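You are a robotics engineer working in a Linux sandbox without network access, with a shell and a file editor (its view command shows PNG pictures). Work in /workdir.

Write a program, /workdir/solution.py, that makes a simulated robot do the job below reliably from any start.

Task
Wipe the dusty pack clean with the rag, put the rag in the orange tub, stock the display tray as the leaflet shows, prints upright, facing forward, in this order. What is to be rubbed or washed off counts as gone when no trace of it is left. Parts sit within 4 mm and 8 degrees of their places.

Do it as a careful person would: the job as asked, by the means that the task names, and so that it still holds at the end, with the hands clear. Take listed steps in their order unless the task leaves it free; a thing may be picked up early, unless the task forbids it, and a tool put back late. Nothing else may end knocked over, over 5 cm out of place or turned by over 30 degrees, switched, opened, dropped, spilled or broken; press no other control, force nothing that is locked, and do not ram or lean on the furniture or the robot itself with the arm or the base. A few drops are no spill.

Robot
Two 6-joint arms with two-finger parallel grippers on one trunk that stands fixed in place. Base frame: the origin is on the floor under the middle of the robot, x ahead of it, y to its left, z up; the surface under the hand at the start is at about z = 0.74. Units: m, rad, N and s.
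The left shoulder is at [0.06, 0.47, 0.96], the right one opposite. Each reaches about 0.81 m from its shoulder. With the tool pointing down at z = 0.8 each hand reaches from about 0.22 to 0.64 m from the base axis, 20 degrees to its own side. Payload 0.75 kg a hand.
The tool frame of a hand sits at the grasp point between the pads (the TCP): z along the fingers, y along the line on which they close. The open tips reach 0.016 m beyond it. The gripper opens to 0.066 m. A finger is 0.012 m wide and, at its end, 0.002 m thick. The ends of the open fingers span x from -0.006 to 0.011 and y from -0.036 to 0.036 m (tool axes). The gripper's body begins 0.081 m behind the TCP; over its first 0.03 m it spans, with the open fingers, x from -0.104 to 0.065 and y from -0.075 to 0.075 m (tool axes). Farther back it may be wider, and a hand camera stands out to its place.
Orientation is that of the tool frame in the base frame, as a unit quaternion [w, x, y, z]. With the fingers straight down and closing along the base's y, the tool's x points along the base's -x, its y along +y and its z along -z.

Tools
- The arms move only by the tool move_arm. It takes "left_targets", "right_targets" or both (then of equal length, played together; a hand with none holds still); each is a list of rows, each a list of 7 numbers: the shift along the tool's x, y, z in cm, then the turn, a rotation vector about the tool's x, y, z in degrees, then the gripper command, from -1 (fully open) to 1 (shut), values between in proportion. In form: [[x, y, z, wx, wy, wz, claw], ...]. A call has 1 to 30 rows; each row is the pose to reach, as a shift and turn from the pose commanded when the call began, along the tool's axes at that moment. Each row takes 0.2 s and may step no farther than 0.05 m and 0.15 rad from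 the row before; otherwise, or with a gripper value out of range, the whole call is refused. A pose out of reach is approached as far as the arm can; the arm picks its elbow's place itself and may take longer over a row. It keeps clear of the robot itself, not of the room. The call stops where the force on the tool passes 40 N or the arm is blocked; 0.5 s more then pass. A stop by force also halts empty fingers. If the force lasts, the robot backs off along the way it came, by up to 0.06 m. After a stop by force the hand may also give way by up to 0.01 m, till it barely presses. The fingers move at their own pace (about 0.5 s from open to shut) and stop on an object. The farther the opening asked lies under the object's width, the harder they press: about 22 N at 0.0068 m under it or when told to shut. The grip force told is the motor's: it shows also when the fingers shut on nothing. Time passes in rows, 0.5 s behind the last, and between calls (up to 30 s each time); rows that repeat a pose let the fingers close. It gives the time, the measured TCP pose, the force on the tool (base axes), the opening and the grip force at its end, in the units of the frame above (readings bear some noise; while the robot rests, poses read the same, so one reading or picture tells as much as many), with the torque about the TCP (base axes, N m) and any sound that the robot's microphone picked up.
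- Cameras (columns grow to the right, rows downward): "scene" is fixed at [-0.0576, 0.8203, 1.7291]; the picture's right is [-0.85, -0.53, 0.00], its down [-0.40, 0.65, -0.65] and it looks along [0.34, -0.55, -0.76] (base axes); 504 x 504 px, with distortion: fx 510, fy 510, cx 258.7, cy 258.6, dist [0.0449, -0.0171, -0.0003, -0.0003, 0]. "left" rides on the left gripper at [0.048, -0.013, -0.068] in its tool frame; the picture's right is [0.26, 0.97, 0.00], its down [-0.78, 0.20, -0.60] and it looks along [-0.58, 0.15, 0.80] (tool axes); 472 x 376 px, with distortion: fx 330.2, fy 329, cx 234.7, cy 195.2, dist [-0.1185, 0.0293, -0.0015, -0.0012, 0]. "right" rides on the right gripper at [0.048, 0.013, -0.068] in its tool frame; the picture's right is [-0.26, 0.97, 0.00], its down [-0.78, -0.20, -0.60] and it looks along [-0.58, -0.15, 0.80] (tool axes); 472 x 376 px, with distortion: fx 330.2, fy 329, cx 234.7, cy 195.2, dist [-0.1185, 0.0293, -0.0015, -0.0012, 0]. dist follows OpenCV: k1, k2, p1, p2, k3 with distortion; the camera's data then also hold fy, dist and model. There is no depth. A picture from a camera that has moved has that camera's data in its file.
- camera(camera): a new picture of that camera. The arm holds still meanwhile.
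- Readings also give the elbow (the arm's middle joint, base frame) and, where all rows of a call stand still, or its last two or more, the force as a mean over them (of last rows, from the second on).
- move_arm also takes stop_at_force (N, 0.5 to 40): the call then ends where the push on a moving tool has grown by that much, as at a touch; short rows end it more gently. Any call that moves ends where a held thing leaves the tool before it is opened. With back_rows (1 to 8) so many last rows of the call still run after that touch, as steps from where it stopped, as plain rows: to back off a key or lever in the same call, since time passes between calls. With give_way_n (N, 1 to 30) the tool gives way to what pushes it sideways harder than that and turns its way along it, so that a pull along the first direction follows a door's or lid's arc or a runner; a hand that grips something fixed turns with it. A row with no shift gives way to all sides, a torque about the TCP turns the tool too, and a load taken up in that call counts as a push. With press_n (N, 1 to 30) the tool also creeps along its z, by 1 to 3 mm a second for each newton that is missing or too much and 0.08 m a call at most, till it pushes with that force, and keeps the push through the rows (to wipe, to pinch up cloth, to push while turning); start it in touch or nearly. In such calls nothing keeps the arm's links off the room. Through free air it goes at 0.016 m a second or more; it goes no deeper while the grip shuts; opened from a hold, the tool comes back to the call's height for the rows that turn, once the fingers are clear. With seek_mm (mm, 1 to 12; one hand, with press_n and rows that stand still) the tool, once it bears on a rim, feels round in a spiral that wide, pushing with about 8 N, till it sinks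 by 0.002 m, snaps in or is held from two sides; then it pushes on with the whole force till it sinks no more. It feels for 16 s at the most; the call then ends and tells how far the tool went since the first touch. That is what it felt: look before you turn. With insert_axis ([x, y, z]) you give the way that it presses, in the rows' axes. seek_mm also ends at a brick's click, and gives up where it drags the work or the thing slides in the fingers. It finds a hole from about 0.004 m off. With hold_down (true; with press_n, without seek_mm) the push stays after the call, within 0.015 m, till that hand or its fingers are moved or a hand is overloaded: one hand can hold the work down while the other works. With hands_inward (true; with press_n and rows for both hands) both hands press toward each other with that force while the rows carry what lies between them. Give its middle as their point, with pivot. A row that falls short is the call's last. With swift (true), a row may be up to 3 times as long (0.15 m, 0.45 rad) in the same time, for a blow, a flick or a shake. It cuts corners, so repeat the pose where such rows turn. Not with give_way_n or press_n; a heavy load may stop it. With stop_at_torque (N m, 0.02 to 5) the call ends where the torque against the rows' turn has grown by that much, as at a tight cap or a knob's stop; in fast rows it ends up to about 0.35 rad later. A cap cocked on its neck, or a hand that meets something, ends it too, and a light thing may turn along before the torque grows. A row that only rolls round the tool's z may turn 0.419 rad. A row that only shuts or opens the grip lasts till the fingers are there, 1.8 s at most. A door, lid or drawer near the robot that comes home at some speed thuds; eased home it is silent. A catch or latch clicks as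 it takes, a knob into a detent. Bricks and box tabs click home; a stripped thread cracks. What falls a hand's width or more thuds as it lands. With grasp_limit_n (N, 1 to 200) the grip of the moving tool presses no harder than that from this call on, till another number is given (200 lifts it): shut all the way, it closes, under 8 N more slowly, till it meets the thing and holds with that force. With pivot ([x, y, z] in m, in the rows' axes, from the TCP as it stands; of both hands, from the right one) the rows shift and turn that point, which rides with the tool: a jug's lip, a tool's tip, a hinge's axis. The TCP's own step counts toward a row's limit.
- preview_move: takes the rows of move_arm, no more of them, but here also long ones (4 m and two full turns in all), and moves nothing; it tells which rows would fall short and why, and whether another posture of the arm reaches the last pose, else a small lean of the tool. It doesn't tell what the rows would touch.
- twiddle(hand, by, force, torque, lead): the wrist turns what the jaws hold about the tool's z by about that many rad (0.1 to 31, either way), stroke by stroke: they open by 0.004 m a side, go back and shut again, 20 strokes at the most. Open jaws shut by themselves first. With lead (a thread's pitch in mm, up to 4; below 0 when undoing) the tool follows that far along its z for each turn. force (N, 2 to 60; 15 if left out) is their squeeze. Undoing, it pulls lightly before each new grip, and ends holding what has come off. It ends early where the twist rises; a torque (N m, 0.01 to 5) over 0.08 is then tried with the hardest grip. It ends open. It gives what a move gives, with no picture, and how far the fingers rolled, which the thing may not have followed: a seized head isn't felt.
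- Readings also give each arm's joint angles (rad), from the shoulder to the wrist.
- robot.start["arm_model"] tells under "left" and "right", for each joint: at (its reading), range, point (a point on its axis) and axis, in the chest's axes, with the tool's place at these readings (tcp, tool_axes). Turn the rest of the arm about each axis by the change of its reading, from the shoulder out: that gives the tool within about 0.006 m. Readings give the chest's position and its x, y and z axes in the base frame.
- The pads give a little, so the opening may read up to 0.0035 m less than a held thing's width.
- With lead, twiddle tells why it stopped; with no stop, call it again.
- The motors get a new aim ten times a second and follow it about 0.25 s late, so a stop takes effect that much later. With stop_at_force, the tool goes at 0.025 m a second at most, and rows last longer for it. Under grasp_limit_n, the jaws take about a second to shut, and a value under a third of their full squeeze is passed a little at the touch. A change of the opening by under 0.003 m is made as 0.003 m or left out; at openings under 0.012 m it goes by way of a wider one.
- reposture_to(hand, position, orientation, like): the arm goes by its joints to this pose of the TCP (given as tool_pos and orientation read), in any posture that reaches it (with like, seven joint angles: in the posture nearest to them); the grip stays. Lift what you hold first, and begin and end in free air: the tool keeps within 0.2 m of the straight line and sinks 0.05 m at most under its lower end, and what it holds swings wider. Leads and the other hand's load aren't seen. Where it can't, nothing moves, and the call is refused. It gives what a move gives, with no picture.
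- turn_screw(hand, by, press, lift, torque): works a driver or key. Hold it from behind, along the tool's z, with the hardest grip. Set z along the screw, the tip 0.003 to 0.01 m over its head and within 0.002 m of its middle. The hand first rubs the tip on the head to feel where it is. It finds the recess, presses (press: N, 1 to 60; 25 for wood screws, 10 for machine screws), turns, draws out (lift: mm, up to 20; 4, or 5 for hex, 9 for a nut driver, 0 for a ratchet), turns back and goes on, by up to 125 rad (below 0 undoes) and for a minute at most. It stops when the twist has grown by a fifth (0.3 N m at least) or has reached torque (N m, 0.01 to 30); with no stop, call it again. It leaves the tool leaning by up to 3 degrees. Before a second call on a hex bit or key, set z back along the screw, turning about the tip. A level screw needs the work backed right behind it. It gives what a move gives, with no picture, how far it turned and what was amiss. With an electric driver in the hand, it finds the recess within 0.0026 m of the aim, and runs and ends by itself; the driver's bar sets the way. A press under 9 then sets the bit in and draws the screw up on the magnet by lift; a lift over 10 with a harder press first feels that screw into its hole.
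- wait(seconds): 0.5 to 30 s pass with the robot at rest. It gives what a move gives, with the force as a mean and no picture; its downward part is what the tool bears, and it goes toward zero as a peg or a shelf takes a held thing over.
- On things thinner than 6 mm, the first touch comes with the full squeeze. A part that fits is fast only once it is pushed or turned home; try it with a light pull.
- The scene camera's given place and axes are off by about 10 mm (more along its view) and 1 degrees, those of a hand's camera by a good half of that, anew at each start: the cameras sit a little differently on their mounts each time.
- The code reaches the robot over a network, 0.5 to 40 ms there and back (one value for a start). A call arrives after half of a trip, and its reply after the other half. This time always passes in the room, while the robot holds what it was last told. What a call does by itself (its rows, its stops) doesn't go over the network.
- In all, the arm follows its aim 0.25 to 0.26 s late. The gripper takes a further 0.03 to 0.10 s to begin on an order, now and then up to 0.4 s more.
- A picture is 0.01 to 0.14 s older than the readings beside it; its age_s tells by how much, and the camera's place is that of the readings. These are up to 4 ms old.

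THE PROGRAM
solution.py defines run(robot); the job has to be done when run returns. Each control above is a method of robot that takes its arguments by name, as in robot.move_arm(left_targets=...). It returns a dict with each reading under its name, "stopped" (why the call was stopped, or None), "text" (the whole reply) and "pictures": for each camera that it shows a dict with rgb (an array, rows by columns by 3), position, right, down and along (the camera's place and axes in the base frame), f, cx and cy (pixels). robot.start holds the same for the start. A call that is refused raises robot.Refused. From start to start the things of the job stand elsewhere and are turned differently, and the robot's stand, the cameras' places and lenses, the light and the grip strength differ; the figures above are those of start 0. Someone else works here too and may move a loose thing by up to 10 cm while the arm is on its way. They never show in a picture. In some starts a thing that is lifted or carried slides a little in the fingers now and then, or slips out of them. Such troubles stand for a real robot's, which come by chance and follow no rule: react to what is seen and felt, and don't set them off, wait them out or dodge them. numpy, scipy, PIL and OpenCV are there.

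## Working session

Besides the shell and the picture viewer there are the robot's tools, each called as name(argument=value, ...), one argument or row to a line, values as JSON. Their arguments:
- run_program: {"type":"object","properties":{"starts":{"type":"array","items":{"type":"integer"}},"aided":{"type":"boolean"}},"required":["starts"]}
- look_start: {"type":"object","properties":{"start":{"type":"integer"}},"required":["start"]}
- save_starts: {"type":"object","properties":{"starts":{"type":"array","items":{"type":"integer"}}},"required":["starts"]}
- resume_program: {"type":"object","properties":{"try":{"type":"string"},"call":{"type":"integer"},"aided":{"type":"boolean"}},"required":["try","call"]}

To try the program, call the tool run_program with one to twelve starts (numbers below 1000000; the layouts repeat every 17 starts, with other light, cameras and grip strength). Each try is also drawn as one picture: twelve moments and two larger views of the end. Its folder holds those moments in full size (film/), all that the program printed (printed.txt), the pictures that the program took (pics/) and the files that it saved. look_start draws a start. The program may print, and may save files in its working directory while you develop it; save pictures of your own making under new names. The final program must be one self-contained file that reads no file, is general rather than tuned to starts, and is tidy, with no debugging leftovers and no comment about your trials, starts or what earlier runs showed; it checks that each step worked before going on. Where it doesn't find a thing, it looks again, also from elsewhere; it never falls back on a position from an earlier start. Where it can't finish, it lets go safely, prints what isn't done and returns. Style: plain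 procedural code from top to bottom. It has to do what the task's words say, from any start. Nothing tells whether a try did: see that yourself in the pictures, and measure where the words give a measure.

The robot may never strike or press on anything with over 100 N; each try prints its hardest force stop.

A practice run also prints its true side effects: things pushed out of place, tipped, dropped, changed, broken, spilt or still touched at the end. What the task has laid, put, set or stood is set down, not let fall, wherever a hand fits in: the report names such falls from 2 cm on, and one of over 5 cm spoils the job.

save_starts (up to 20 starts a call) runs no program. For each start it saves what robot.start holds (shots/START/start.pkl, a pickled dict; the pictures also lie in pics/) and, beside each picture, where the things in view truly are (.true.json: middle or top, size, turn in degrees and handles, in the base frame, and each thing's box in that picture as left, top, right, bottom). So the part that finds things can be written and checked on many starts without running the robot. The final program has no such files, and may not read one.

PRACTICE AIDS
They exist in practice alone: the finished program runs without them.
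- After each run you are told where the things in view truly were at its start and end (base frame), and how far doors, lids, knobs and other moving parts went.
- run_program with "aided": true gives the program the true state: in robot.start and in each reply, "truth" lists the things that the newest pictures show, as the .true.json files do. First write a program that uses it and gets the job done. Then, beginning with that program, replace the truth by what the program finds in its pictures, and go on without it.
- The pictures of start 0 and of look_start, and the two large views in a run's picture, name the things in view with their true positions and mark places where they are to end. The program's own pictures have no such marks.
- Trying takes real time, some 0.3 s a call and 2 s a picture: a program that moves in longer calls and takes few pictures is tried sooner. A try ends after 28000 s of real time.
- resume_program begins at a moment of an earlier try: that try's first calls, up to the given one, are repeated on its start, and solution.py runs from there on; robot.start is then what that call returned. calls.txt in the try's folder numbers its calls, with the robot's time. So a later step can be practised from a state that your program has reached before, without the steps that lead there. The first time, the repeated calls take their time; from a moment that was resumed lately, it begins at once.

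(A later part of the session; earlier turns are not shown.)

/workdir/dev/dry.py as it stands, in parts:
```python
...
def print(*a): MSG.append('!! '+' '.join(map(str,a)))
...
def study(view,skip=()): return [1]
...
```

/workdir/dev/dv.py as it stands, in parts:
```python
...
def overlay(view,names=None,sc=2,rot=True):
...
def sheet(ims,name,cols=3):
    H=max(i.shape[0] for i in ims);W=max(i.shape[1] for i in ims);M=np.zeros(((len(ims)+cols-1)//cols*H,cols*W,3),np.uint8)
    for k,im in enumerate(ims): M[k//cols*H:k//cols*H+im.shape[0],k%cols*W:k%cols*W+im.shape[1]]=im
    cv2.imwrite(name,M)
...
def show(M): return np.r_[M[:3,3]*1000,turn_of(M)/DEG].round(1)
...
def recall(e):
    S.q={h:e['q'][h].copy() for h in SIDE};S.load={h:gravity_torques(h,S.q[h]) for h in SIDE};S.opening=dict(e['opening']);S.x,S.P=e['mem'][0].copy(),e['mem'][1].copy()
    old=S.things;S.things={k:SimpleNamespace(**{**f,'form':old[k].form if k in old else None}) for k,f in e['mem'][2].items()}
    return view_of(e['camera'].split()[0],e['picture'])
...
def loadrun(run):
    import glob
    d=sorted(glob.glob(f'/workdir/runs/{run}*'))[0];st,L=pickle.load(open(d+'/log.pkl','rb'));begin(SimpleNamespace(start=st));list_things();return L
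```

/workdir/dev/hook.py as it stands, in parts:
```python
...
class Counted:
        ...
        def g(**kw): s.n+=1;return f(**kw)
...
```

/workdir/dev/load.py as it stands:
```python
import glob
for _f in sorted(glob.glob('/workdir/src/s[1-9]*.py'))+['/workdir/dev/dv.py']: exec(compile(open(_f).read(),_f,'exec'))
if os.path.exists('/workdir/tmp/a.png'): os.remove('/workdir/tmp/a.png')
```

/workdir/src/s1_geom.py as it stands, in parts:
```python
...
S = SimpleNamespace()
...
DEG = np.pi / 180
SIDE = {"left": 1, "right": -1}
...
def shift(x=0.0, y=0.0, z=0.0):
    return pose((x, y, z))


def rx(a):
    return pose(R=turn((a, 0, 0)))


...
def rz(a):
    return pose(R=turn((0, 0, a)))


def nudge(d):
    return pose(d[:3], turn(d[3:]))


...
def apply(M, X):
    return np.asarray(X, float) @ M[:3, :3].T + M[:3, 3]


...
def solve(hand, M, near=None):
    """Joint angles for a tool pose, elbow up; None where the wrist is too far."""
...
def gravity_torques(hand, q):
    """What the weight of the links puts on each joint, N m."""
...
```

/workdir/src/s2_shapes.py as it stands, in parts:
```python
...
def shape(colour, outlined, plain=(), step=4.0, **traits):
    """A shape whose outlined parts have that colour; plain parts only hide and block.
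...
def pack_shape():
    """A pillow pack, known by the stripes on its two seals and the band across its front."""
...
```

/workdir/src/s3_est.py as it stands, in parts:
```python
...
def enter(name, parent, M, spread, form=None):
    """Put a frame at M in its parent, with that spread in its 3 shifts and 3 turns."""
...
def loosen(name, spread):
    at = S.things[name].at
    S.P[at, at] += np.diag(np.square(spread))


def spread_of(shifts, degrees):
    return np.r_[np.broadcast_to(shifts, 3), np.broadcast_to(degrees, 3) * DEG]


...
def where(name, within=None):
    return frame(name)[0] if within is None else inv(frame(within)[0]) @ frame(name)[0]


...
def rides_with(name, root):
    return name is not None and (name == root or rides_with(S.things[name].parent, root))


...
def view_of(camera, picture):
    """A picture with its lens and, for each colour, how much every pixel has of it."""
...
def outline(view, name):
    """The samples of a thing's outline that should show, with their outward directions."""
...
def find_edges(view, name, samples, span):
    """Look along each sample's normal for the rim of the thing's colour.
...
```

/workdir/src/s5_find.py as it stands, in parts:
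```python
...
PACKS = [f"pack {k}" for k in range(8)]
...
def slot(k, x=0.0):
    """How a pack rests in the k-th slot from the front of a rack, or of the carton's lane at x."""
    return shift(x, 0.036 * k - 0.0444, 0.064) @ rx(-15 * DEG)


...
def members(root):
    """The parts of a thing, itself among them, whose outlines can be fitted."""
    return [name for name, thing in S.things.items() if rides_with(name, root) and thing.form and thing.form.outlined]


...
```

View /workdir/tmp/a.png

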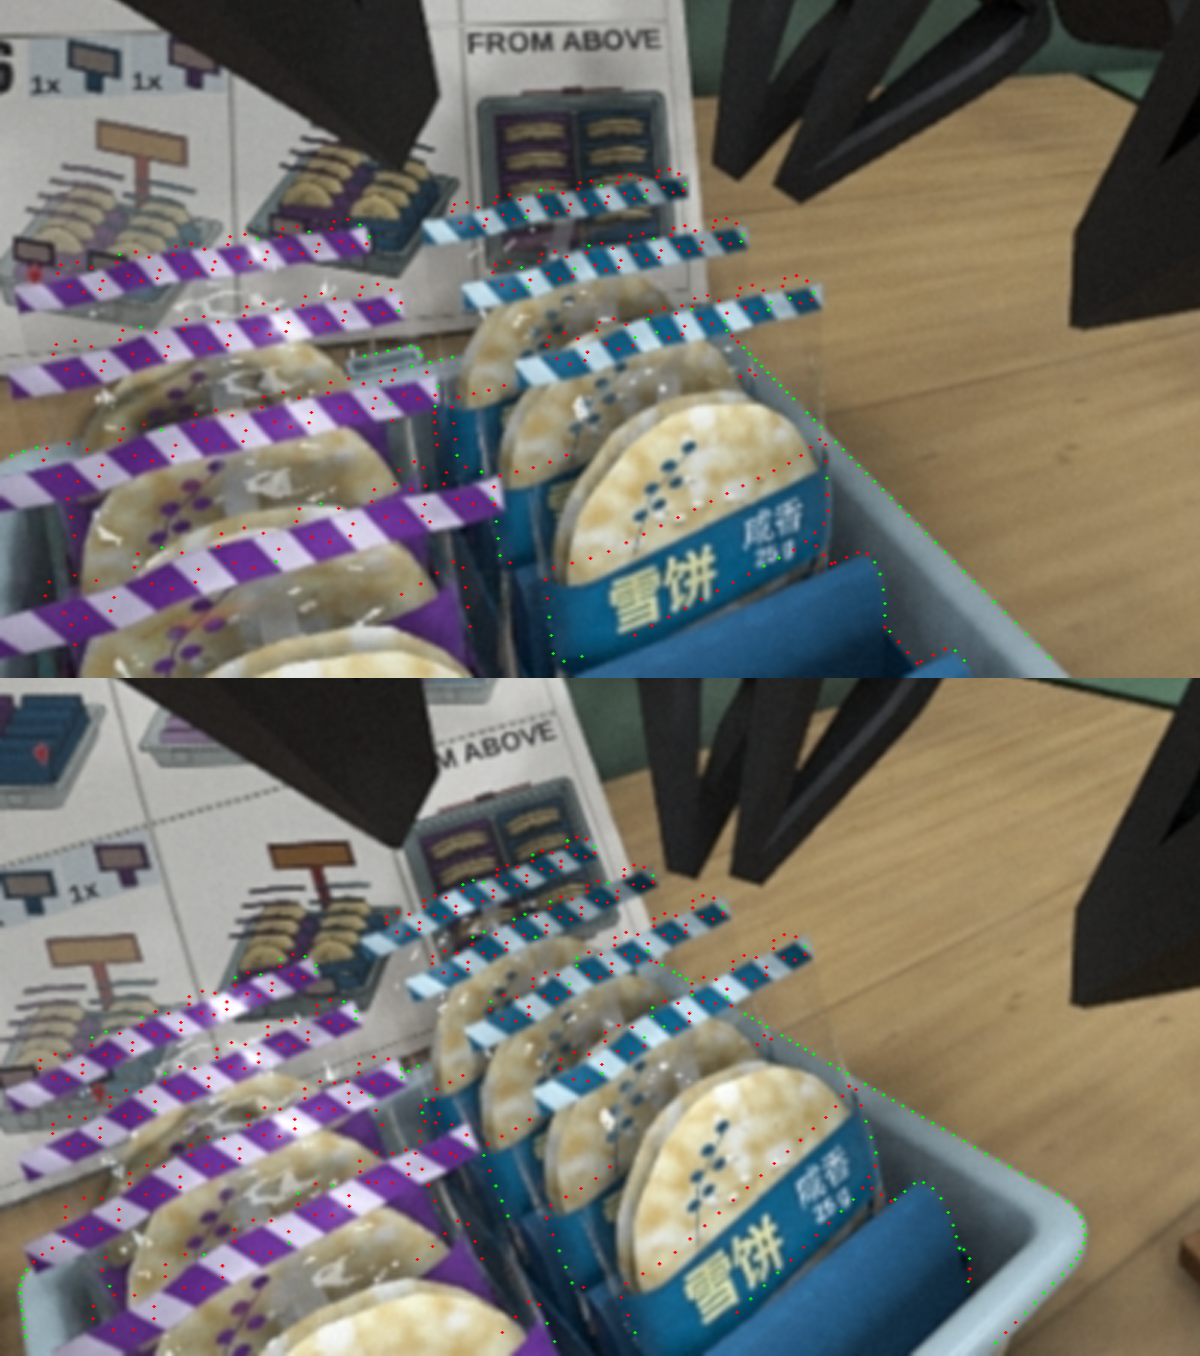

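```bash
cd /workdir && cat > tmp/t3.py <<'E'
exec(open('/workdir/dev/load.py').read())
for run in ('020_start0','020_start5','020_start7','020_start9','020_start1003','020_start1010'):
    L=loadrun(run);n=[i for i,e in enumerate(L) if 'sort_packs' in e['tag']][-1];T={}
    for e in L[:n+2]:
        for t in e['reply'].get('truth',[]): T.setdefault(t['name'],t)
    recall(L[n]);enter('carton',None,where('carton'),spread_of(.005,(0,0,1)))
    for k,p in enumerate(PACKS): enter(p,'carton',slot(k%4,.05 if k>3 else -.05),spread_of((.001,.0003,.0003),(.3,.3,.5)))
    for e in L[:n+1]:
        if any(a=='carton' and r for a,r in e.get('locks',[])):
            h=e['camera'].split()[0];S.q={h:e['q'][h].copy() for h in SIDE};S.load={h:gravity_torques(h,S.q[h]) for h in SIDE};loosen('left',spread_of(.0003,.1))
            v=view_of(h,e['picture']);study(v)
    A=[];B=[]
    for a,b in (('tray','display tray'),('tub','tub')):
        if b in T: A.append(where(a)[:2,3]);B.append(T[b].get('centre',T[b].get('top'))[:2])
    off=np.array(A)-np.array(B);d=T['dusty pack'];R=rz(d['yaw']*DEG)[:3,:3]
    print(run,'offs',(off*1000).round(1).tolist(),'pack',R.T@(where('pack 4')[:3,3]-d['centre']-np.r_[off.mean(0),0])*1000,d['tilt'],np.mean([show(where(p,'carton'))[3] for p in PACKS]))
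E
python tmp/t3.py
```

```text
020_start0 offs [[1.7, -2.6], [1.9, -0.9]] pack [-1.79 -2.15 -0.47] 75 -15.337499999999999
020_start5 offs [[-0.1, -4.4], [-1.0, -0.3]] pack [ 0.85  0.88 -1.  ] 75 -15.3
020_start7 offs [[3.1, -5.9], [1.3, -2.5]] pack [ 0.01  1.25 -1.47] 75 -15.2625
020_start9 offs [[6.9, 0.0], [4.5, -0.6]] pack [-2.94 -3.13 -0.25] 75 -15.3
020_start1003 offs [[10.2, 0.6], [1.9, -1.2]] pack [-3.91 -2.5   0.1 ] 75 -15.2625
020_start1010 offs [[-2.2, -4.9], [2.5, -5.9]] pack [-0.06 -1.02 -1.33] 75 -15.25
```

```bash
cd /workdir && cat > tmp/t4.py <<'E'
exec(open('/workdir/dev/load.py').read())
L=loadrun('020_start0')
T={'pack 4':(-52.6,63.9),'pack 1':(-52.7,27.6),'pack 2':(-53.2,-8.6),'pack 7':(-52.7,-44.1),'pack 0':(51.5,63.5),'pack 5':(51.5,27.3),'pack 6':(52.3,-8.4),'pack 3':(52.3,-44.5)}
sel=[i for i,e in enumerate(L) if e['tag'].startswith('insert_pack<') or (e['tag'].startswith('set_rack<') and i>43 and i<50) or i==102]
print(sel)
base=pack_shape();par=np.zeros(5);names=['seal dy','seal dz','band dy','band dz','dx']
def form():
    parts=[p*1000+((par[4],par[0],par[1]) if k<12 else (par[4],par[2],par[3])) for k,p in enumerate(base.outlined)]
    crackers=[(r*np.cos(t),y+par[2],r*np.sin(t)+par[3]) for t in np.arange(10)*np.pi/5 for r,y in((42,-1),(42,3),(27,-5.5),(30,7))]
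    f=shape('print',parts,[crackers],5,front_only=True);f.solid=base.solid;return f
D={i:np.zeros(6) for i in sel};par[:]=(-2,-1,-2,-2,0)
def setup(i,f):
    v=recall(L[i]);enter('tray',None,where('tray')@nudge(D[i]),np.zeros(6))
    for n,(x,y) in (('purple rack',(-52.3,1.0)),('blue rack',(52.6,.7))):
        if rides_with(n,'tray'): enter(n,'tray',shift(x/1000,y/1000,.003),np.zeros(6))
    for n in T:
        S.things[n].form=f
        if rides_with(n,'tray'): enter(n,'tray',shift(T[n][0]/1000,T[n][1]/1000,.0672)@rx(-17*DEG),np.zeros(6))
    return v
for span in (7,7,5,5,3,3,3,3):
    f=form();N=6*len(sel)+5;H=np.eye(N)*1e-3;g=np.zeros(N);st={}
    for a,i in enumerate(sel):
        v=setup(i,f);sl=slice(6*a,6*a+6);W=1/spread_of(.003,.5)**2;H[sl,sl]+=np.diag(W);g[sl]-=W*D[i]
        for n in members('tray'):
            s=outline(v,n)
            if len(s[0])<3: continue
            nn,off,cl=find_edges(v,n,s,span);M=where(n,v.camera);X=apply(M,s[0]);sc=np.c_[nn,-(nn*X[:,:2]).sum(1)/X[:,2]]*v.picture['f']/X[:,2:]
            st_=sc@where('tray',v.camera)[:3,:3];J=np.zeros((len(X),N));J[:,sl]=np.c_[st_,np.cross(apply(where(n,'tray'),s[0]),st_)]
            if 'pack' in n:
                so=sc@M[:3,:3]/1000;seal=abs(s[0][:,2])>.04;J[:,-5:]=np.c_[so[:,1:]*seal[:,None],so[:,1:]*~seal[:,None],so[:,0]]
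            no=max(.6,span/4);w=cl/no**2/(1+(off/no)**2)*(1 if 'pack' in n else 3);H+=J.T@(J*w[:,None]);g+=J.T@(w*off);st.setdefault((v.camera[0],n[-4:] if 'pack' not in n else 'pack'),[]).extend((abs(off)<1)&(cl>0))
    x=np.linalg.solve(H,g);par+=x[-5:]
    for a,i in enumerate(sel): D[i]+=x[6*a:6*a+6]
    print(par,np.sqrt(np.diag(inv(H)))[-5:],{k:(len(v),round(np.mean(v),2)) for k,v in st.items()})
for i in sel: print(i,L[i]['camera'][0],D[i][:3]*1000,D[i][3:]/DEG)
f=form();ims=[]
for i in (sel[-4],sel[-2],sel[-3],sel[-9]):
    v=setup(i,f);ims.append(overlay(v,members('tray'),1.7))
sheet(ims,'tmp/a.png',2)
E
python tmp/t4.py
```

```text
[44, 45, 49, 52, 56, 59, 63, 66, 70, 73, 77, 80, 84, 87, 91, 94, 98, 101, 102]
[-0.61 -2.18 -0.97 -3.7  -0.71] [0.22 0.15 0.25 0.24 0.15] {('l', 'tray'): (815, np.float64(0.91)), ('l', 'rack'): (723, np.float64(0.11)), ('r', 'tray'): (873, np.float64(0.62)), ('r', 'rack'): (844, np.float64(0.17)), ('l', 'pack'): (2102, np.float64(0.14)), ('r', 'pack'): (1224, np.float64(0.2))}
[-0.26 -2.47 -0.98 -3.96 -0.83] [0.19 0.13 0.23 0.21 0.12] {('l', 'tray'): (836, np.float64(0.91)), ('l', 'rack'): (731, np.float64(0.17)), ('r', 'tray'): (865, np.float64(0.82)), ('r', 'rack'): (882, np.float64(0.28)), ('l', 'pack'): (2086, np.float64(0.54)), ('r', 'pack'): (1206, np.float64(0.38))}
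[-0.1  -2.51 -1.16 -3.88 -0.83] [0.15 0.09 0.18 0.16 0.09] {('l', 'tray'): (840, np.float64(0.91)), ('l', 'rack'): (732, np.float64(0.21)), ('r', 'tray'): (860, np.float64(0.84)), ('r', 'rack'): (879, np.float64(0.32)), ('l', 'pack'): (2082, np.float64(0.63)), ('r', 'pack'): (1181, np.float64(0.42))}
[-0.08 -2.52 -1.32 -3.79 -0.84] [0.15 0.09 0.17 0.16 0.09] {('l', 'tray'): (839, np.float64(0.9)), ('l', 'rack'): (730, np.float64(0.22)), ('r', 'tray'): (858, np.float64(0.84)), ('r', 'rack'): (880, np.float64(0.33)), ('l', 'pack'): (2080, np.float64(0.64)), ('r', 'pack'): (1172, np.float64(0.43))}
[ 0.19 -2.56 -1.18 -3.82 -0.8 ] [0.09 0.06 0.11 0.1  0.06] {('l', 'tray'): (839, np.float64(0.91)), ('l', 'rack'): (728, np.float64(0.45)), ('r', 'tray'): (858, np.float64(0.85)), ('r', 'rack'): (879, np.float64(0.42)), ('l', 'pack'): (2078, np.float64(0.66)), ('r', 'pack'): (1172, np.float64(0.45))}
[ 0.37 -2.59 -1.08 -3.84 -0.78] [0.09 0.06 0.11 0.1  0.06] {('l', 'tray'): (839, np.float64(0.91)), ('l', 'rack'): (728, np.float64(0.47)), ('r', 'tray'): (857, np.float64(0.85)), ('r', 'rack'): (879, np.float64(0.45)), ('l', 'pack'): (2079, np.float64(0.67)), ('r', 'pack'): (1173, np.float64(0.45))}
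[ 0.46 -2.62 -1.03 -3.86 -0.77] [0.09 0.06 0.11 0.1  0.06] {('l', 'tray'): (838, np.float64(0.91)), ('l', 'rack'): (728, np.float64(0.49)), ('r', 'tray'): (854, np.float64(0.86)), ('r', 'rack'): (883, np.float64(0.46)), ('l', 'pack'): (2077, np.float64(0.66)), ('r', 'pack'): (1169, np.float64(0.45))}
[ 0.5  -2.63 -1.01 -3.86 -0.76] [0.09 0.06 0.11 0.1  0.06] {('l', 'tray'): (838, np.float64(0.91)), ('l', 'rack'): (731, np.float64(0.51)), ('r', 'tray'): (855, np.float64(0.85)), ('r', 'rack'): (882, np.float64(0.46)), ('l', 'pack'): (2079, np.float64(0.66)), ('r', 'pack'): (1174, np.float64(0.45))}
44 l [-0.63 -1.26 -0.08] [ 0.29 -0.51  0.5 ]
45 r [ 0.61 -1.36 -1.51] [ 0.57 -0.84  0.28]
49 r [0. 0. 0.] [0. 0. 0.]
52 l [-0.57 -0.26 -0.14] [ 0.13 -0.4  -0.42]
56 r [-0.53 -0.55  0.16] [0.92 0.36 0.05]
59 l [-0.32 -0.71  0.03] [ 0.08 -0.17 -0.24]
63 r [-0.14 -0.86  0.13] [ 0.65 -0.38  0.02]
66 l [ 0.21  0.   -0.43] [ 0.06 -0.19 -0.07]
70 r [-0.14 -0.61  0.6 ] [ 0.73 -0.51  0.07]
73 l [ 0.19 -0.16 -0.24] [ 0.18 -0.06  0.13]
77 r [-1.18 -1.64 -0.19] [0.53 0.76 0.03]
80 l [-1.13 -1.43  0.81] [ 0.18 -0.17 -0.09]
84 r [-0.87 -0.71  0.52] [1.26 0.25 0.01]
87 l [-1.14 -1.78  1.09] [ 0.14 -0.18 -0.19]
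91 r [-1.27 -0.81  0.54] [ 1.17  0.26 -0.18]
94 l [-1.31 -2.59  1.65] [0.17 0.17 0.24]
98 r [-0.67 -0.71  0.09] [ 0.75 -0.14 -0.23]
101 l [-0.19 -0.59  0.15] [ 0.03 -0.22 -0.09]
102 r [-2.39  0.05 -0.06] [-0.2   0.06 -0.45]
```

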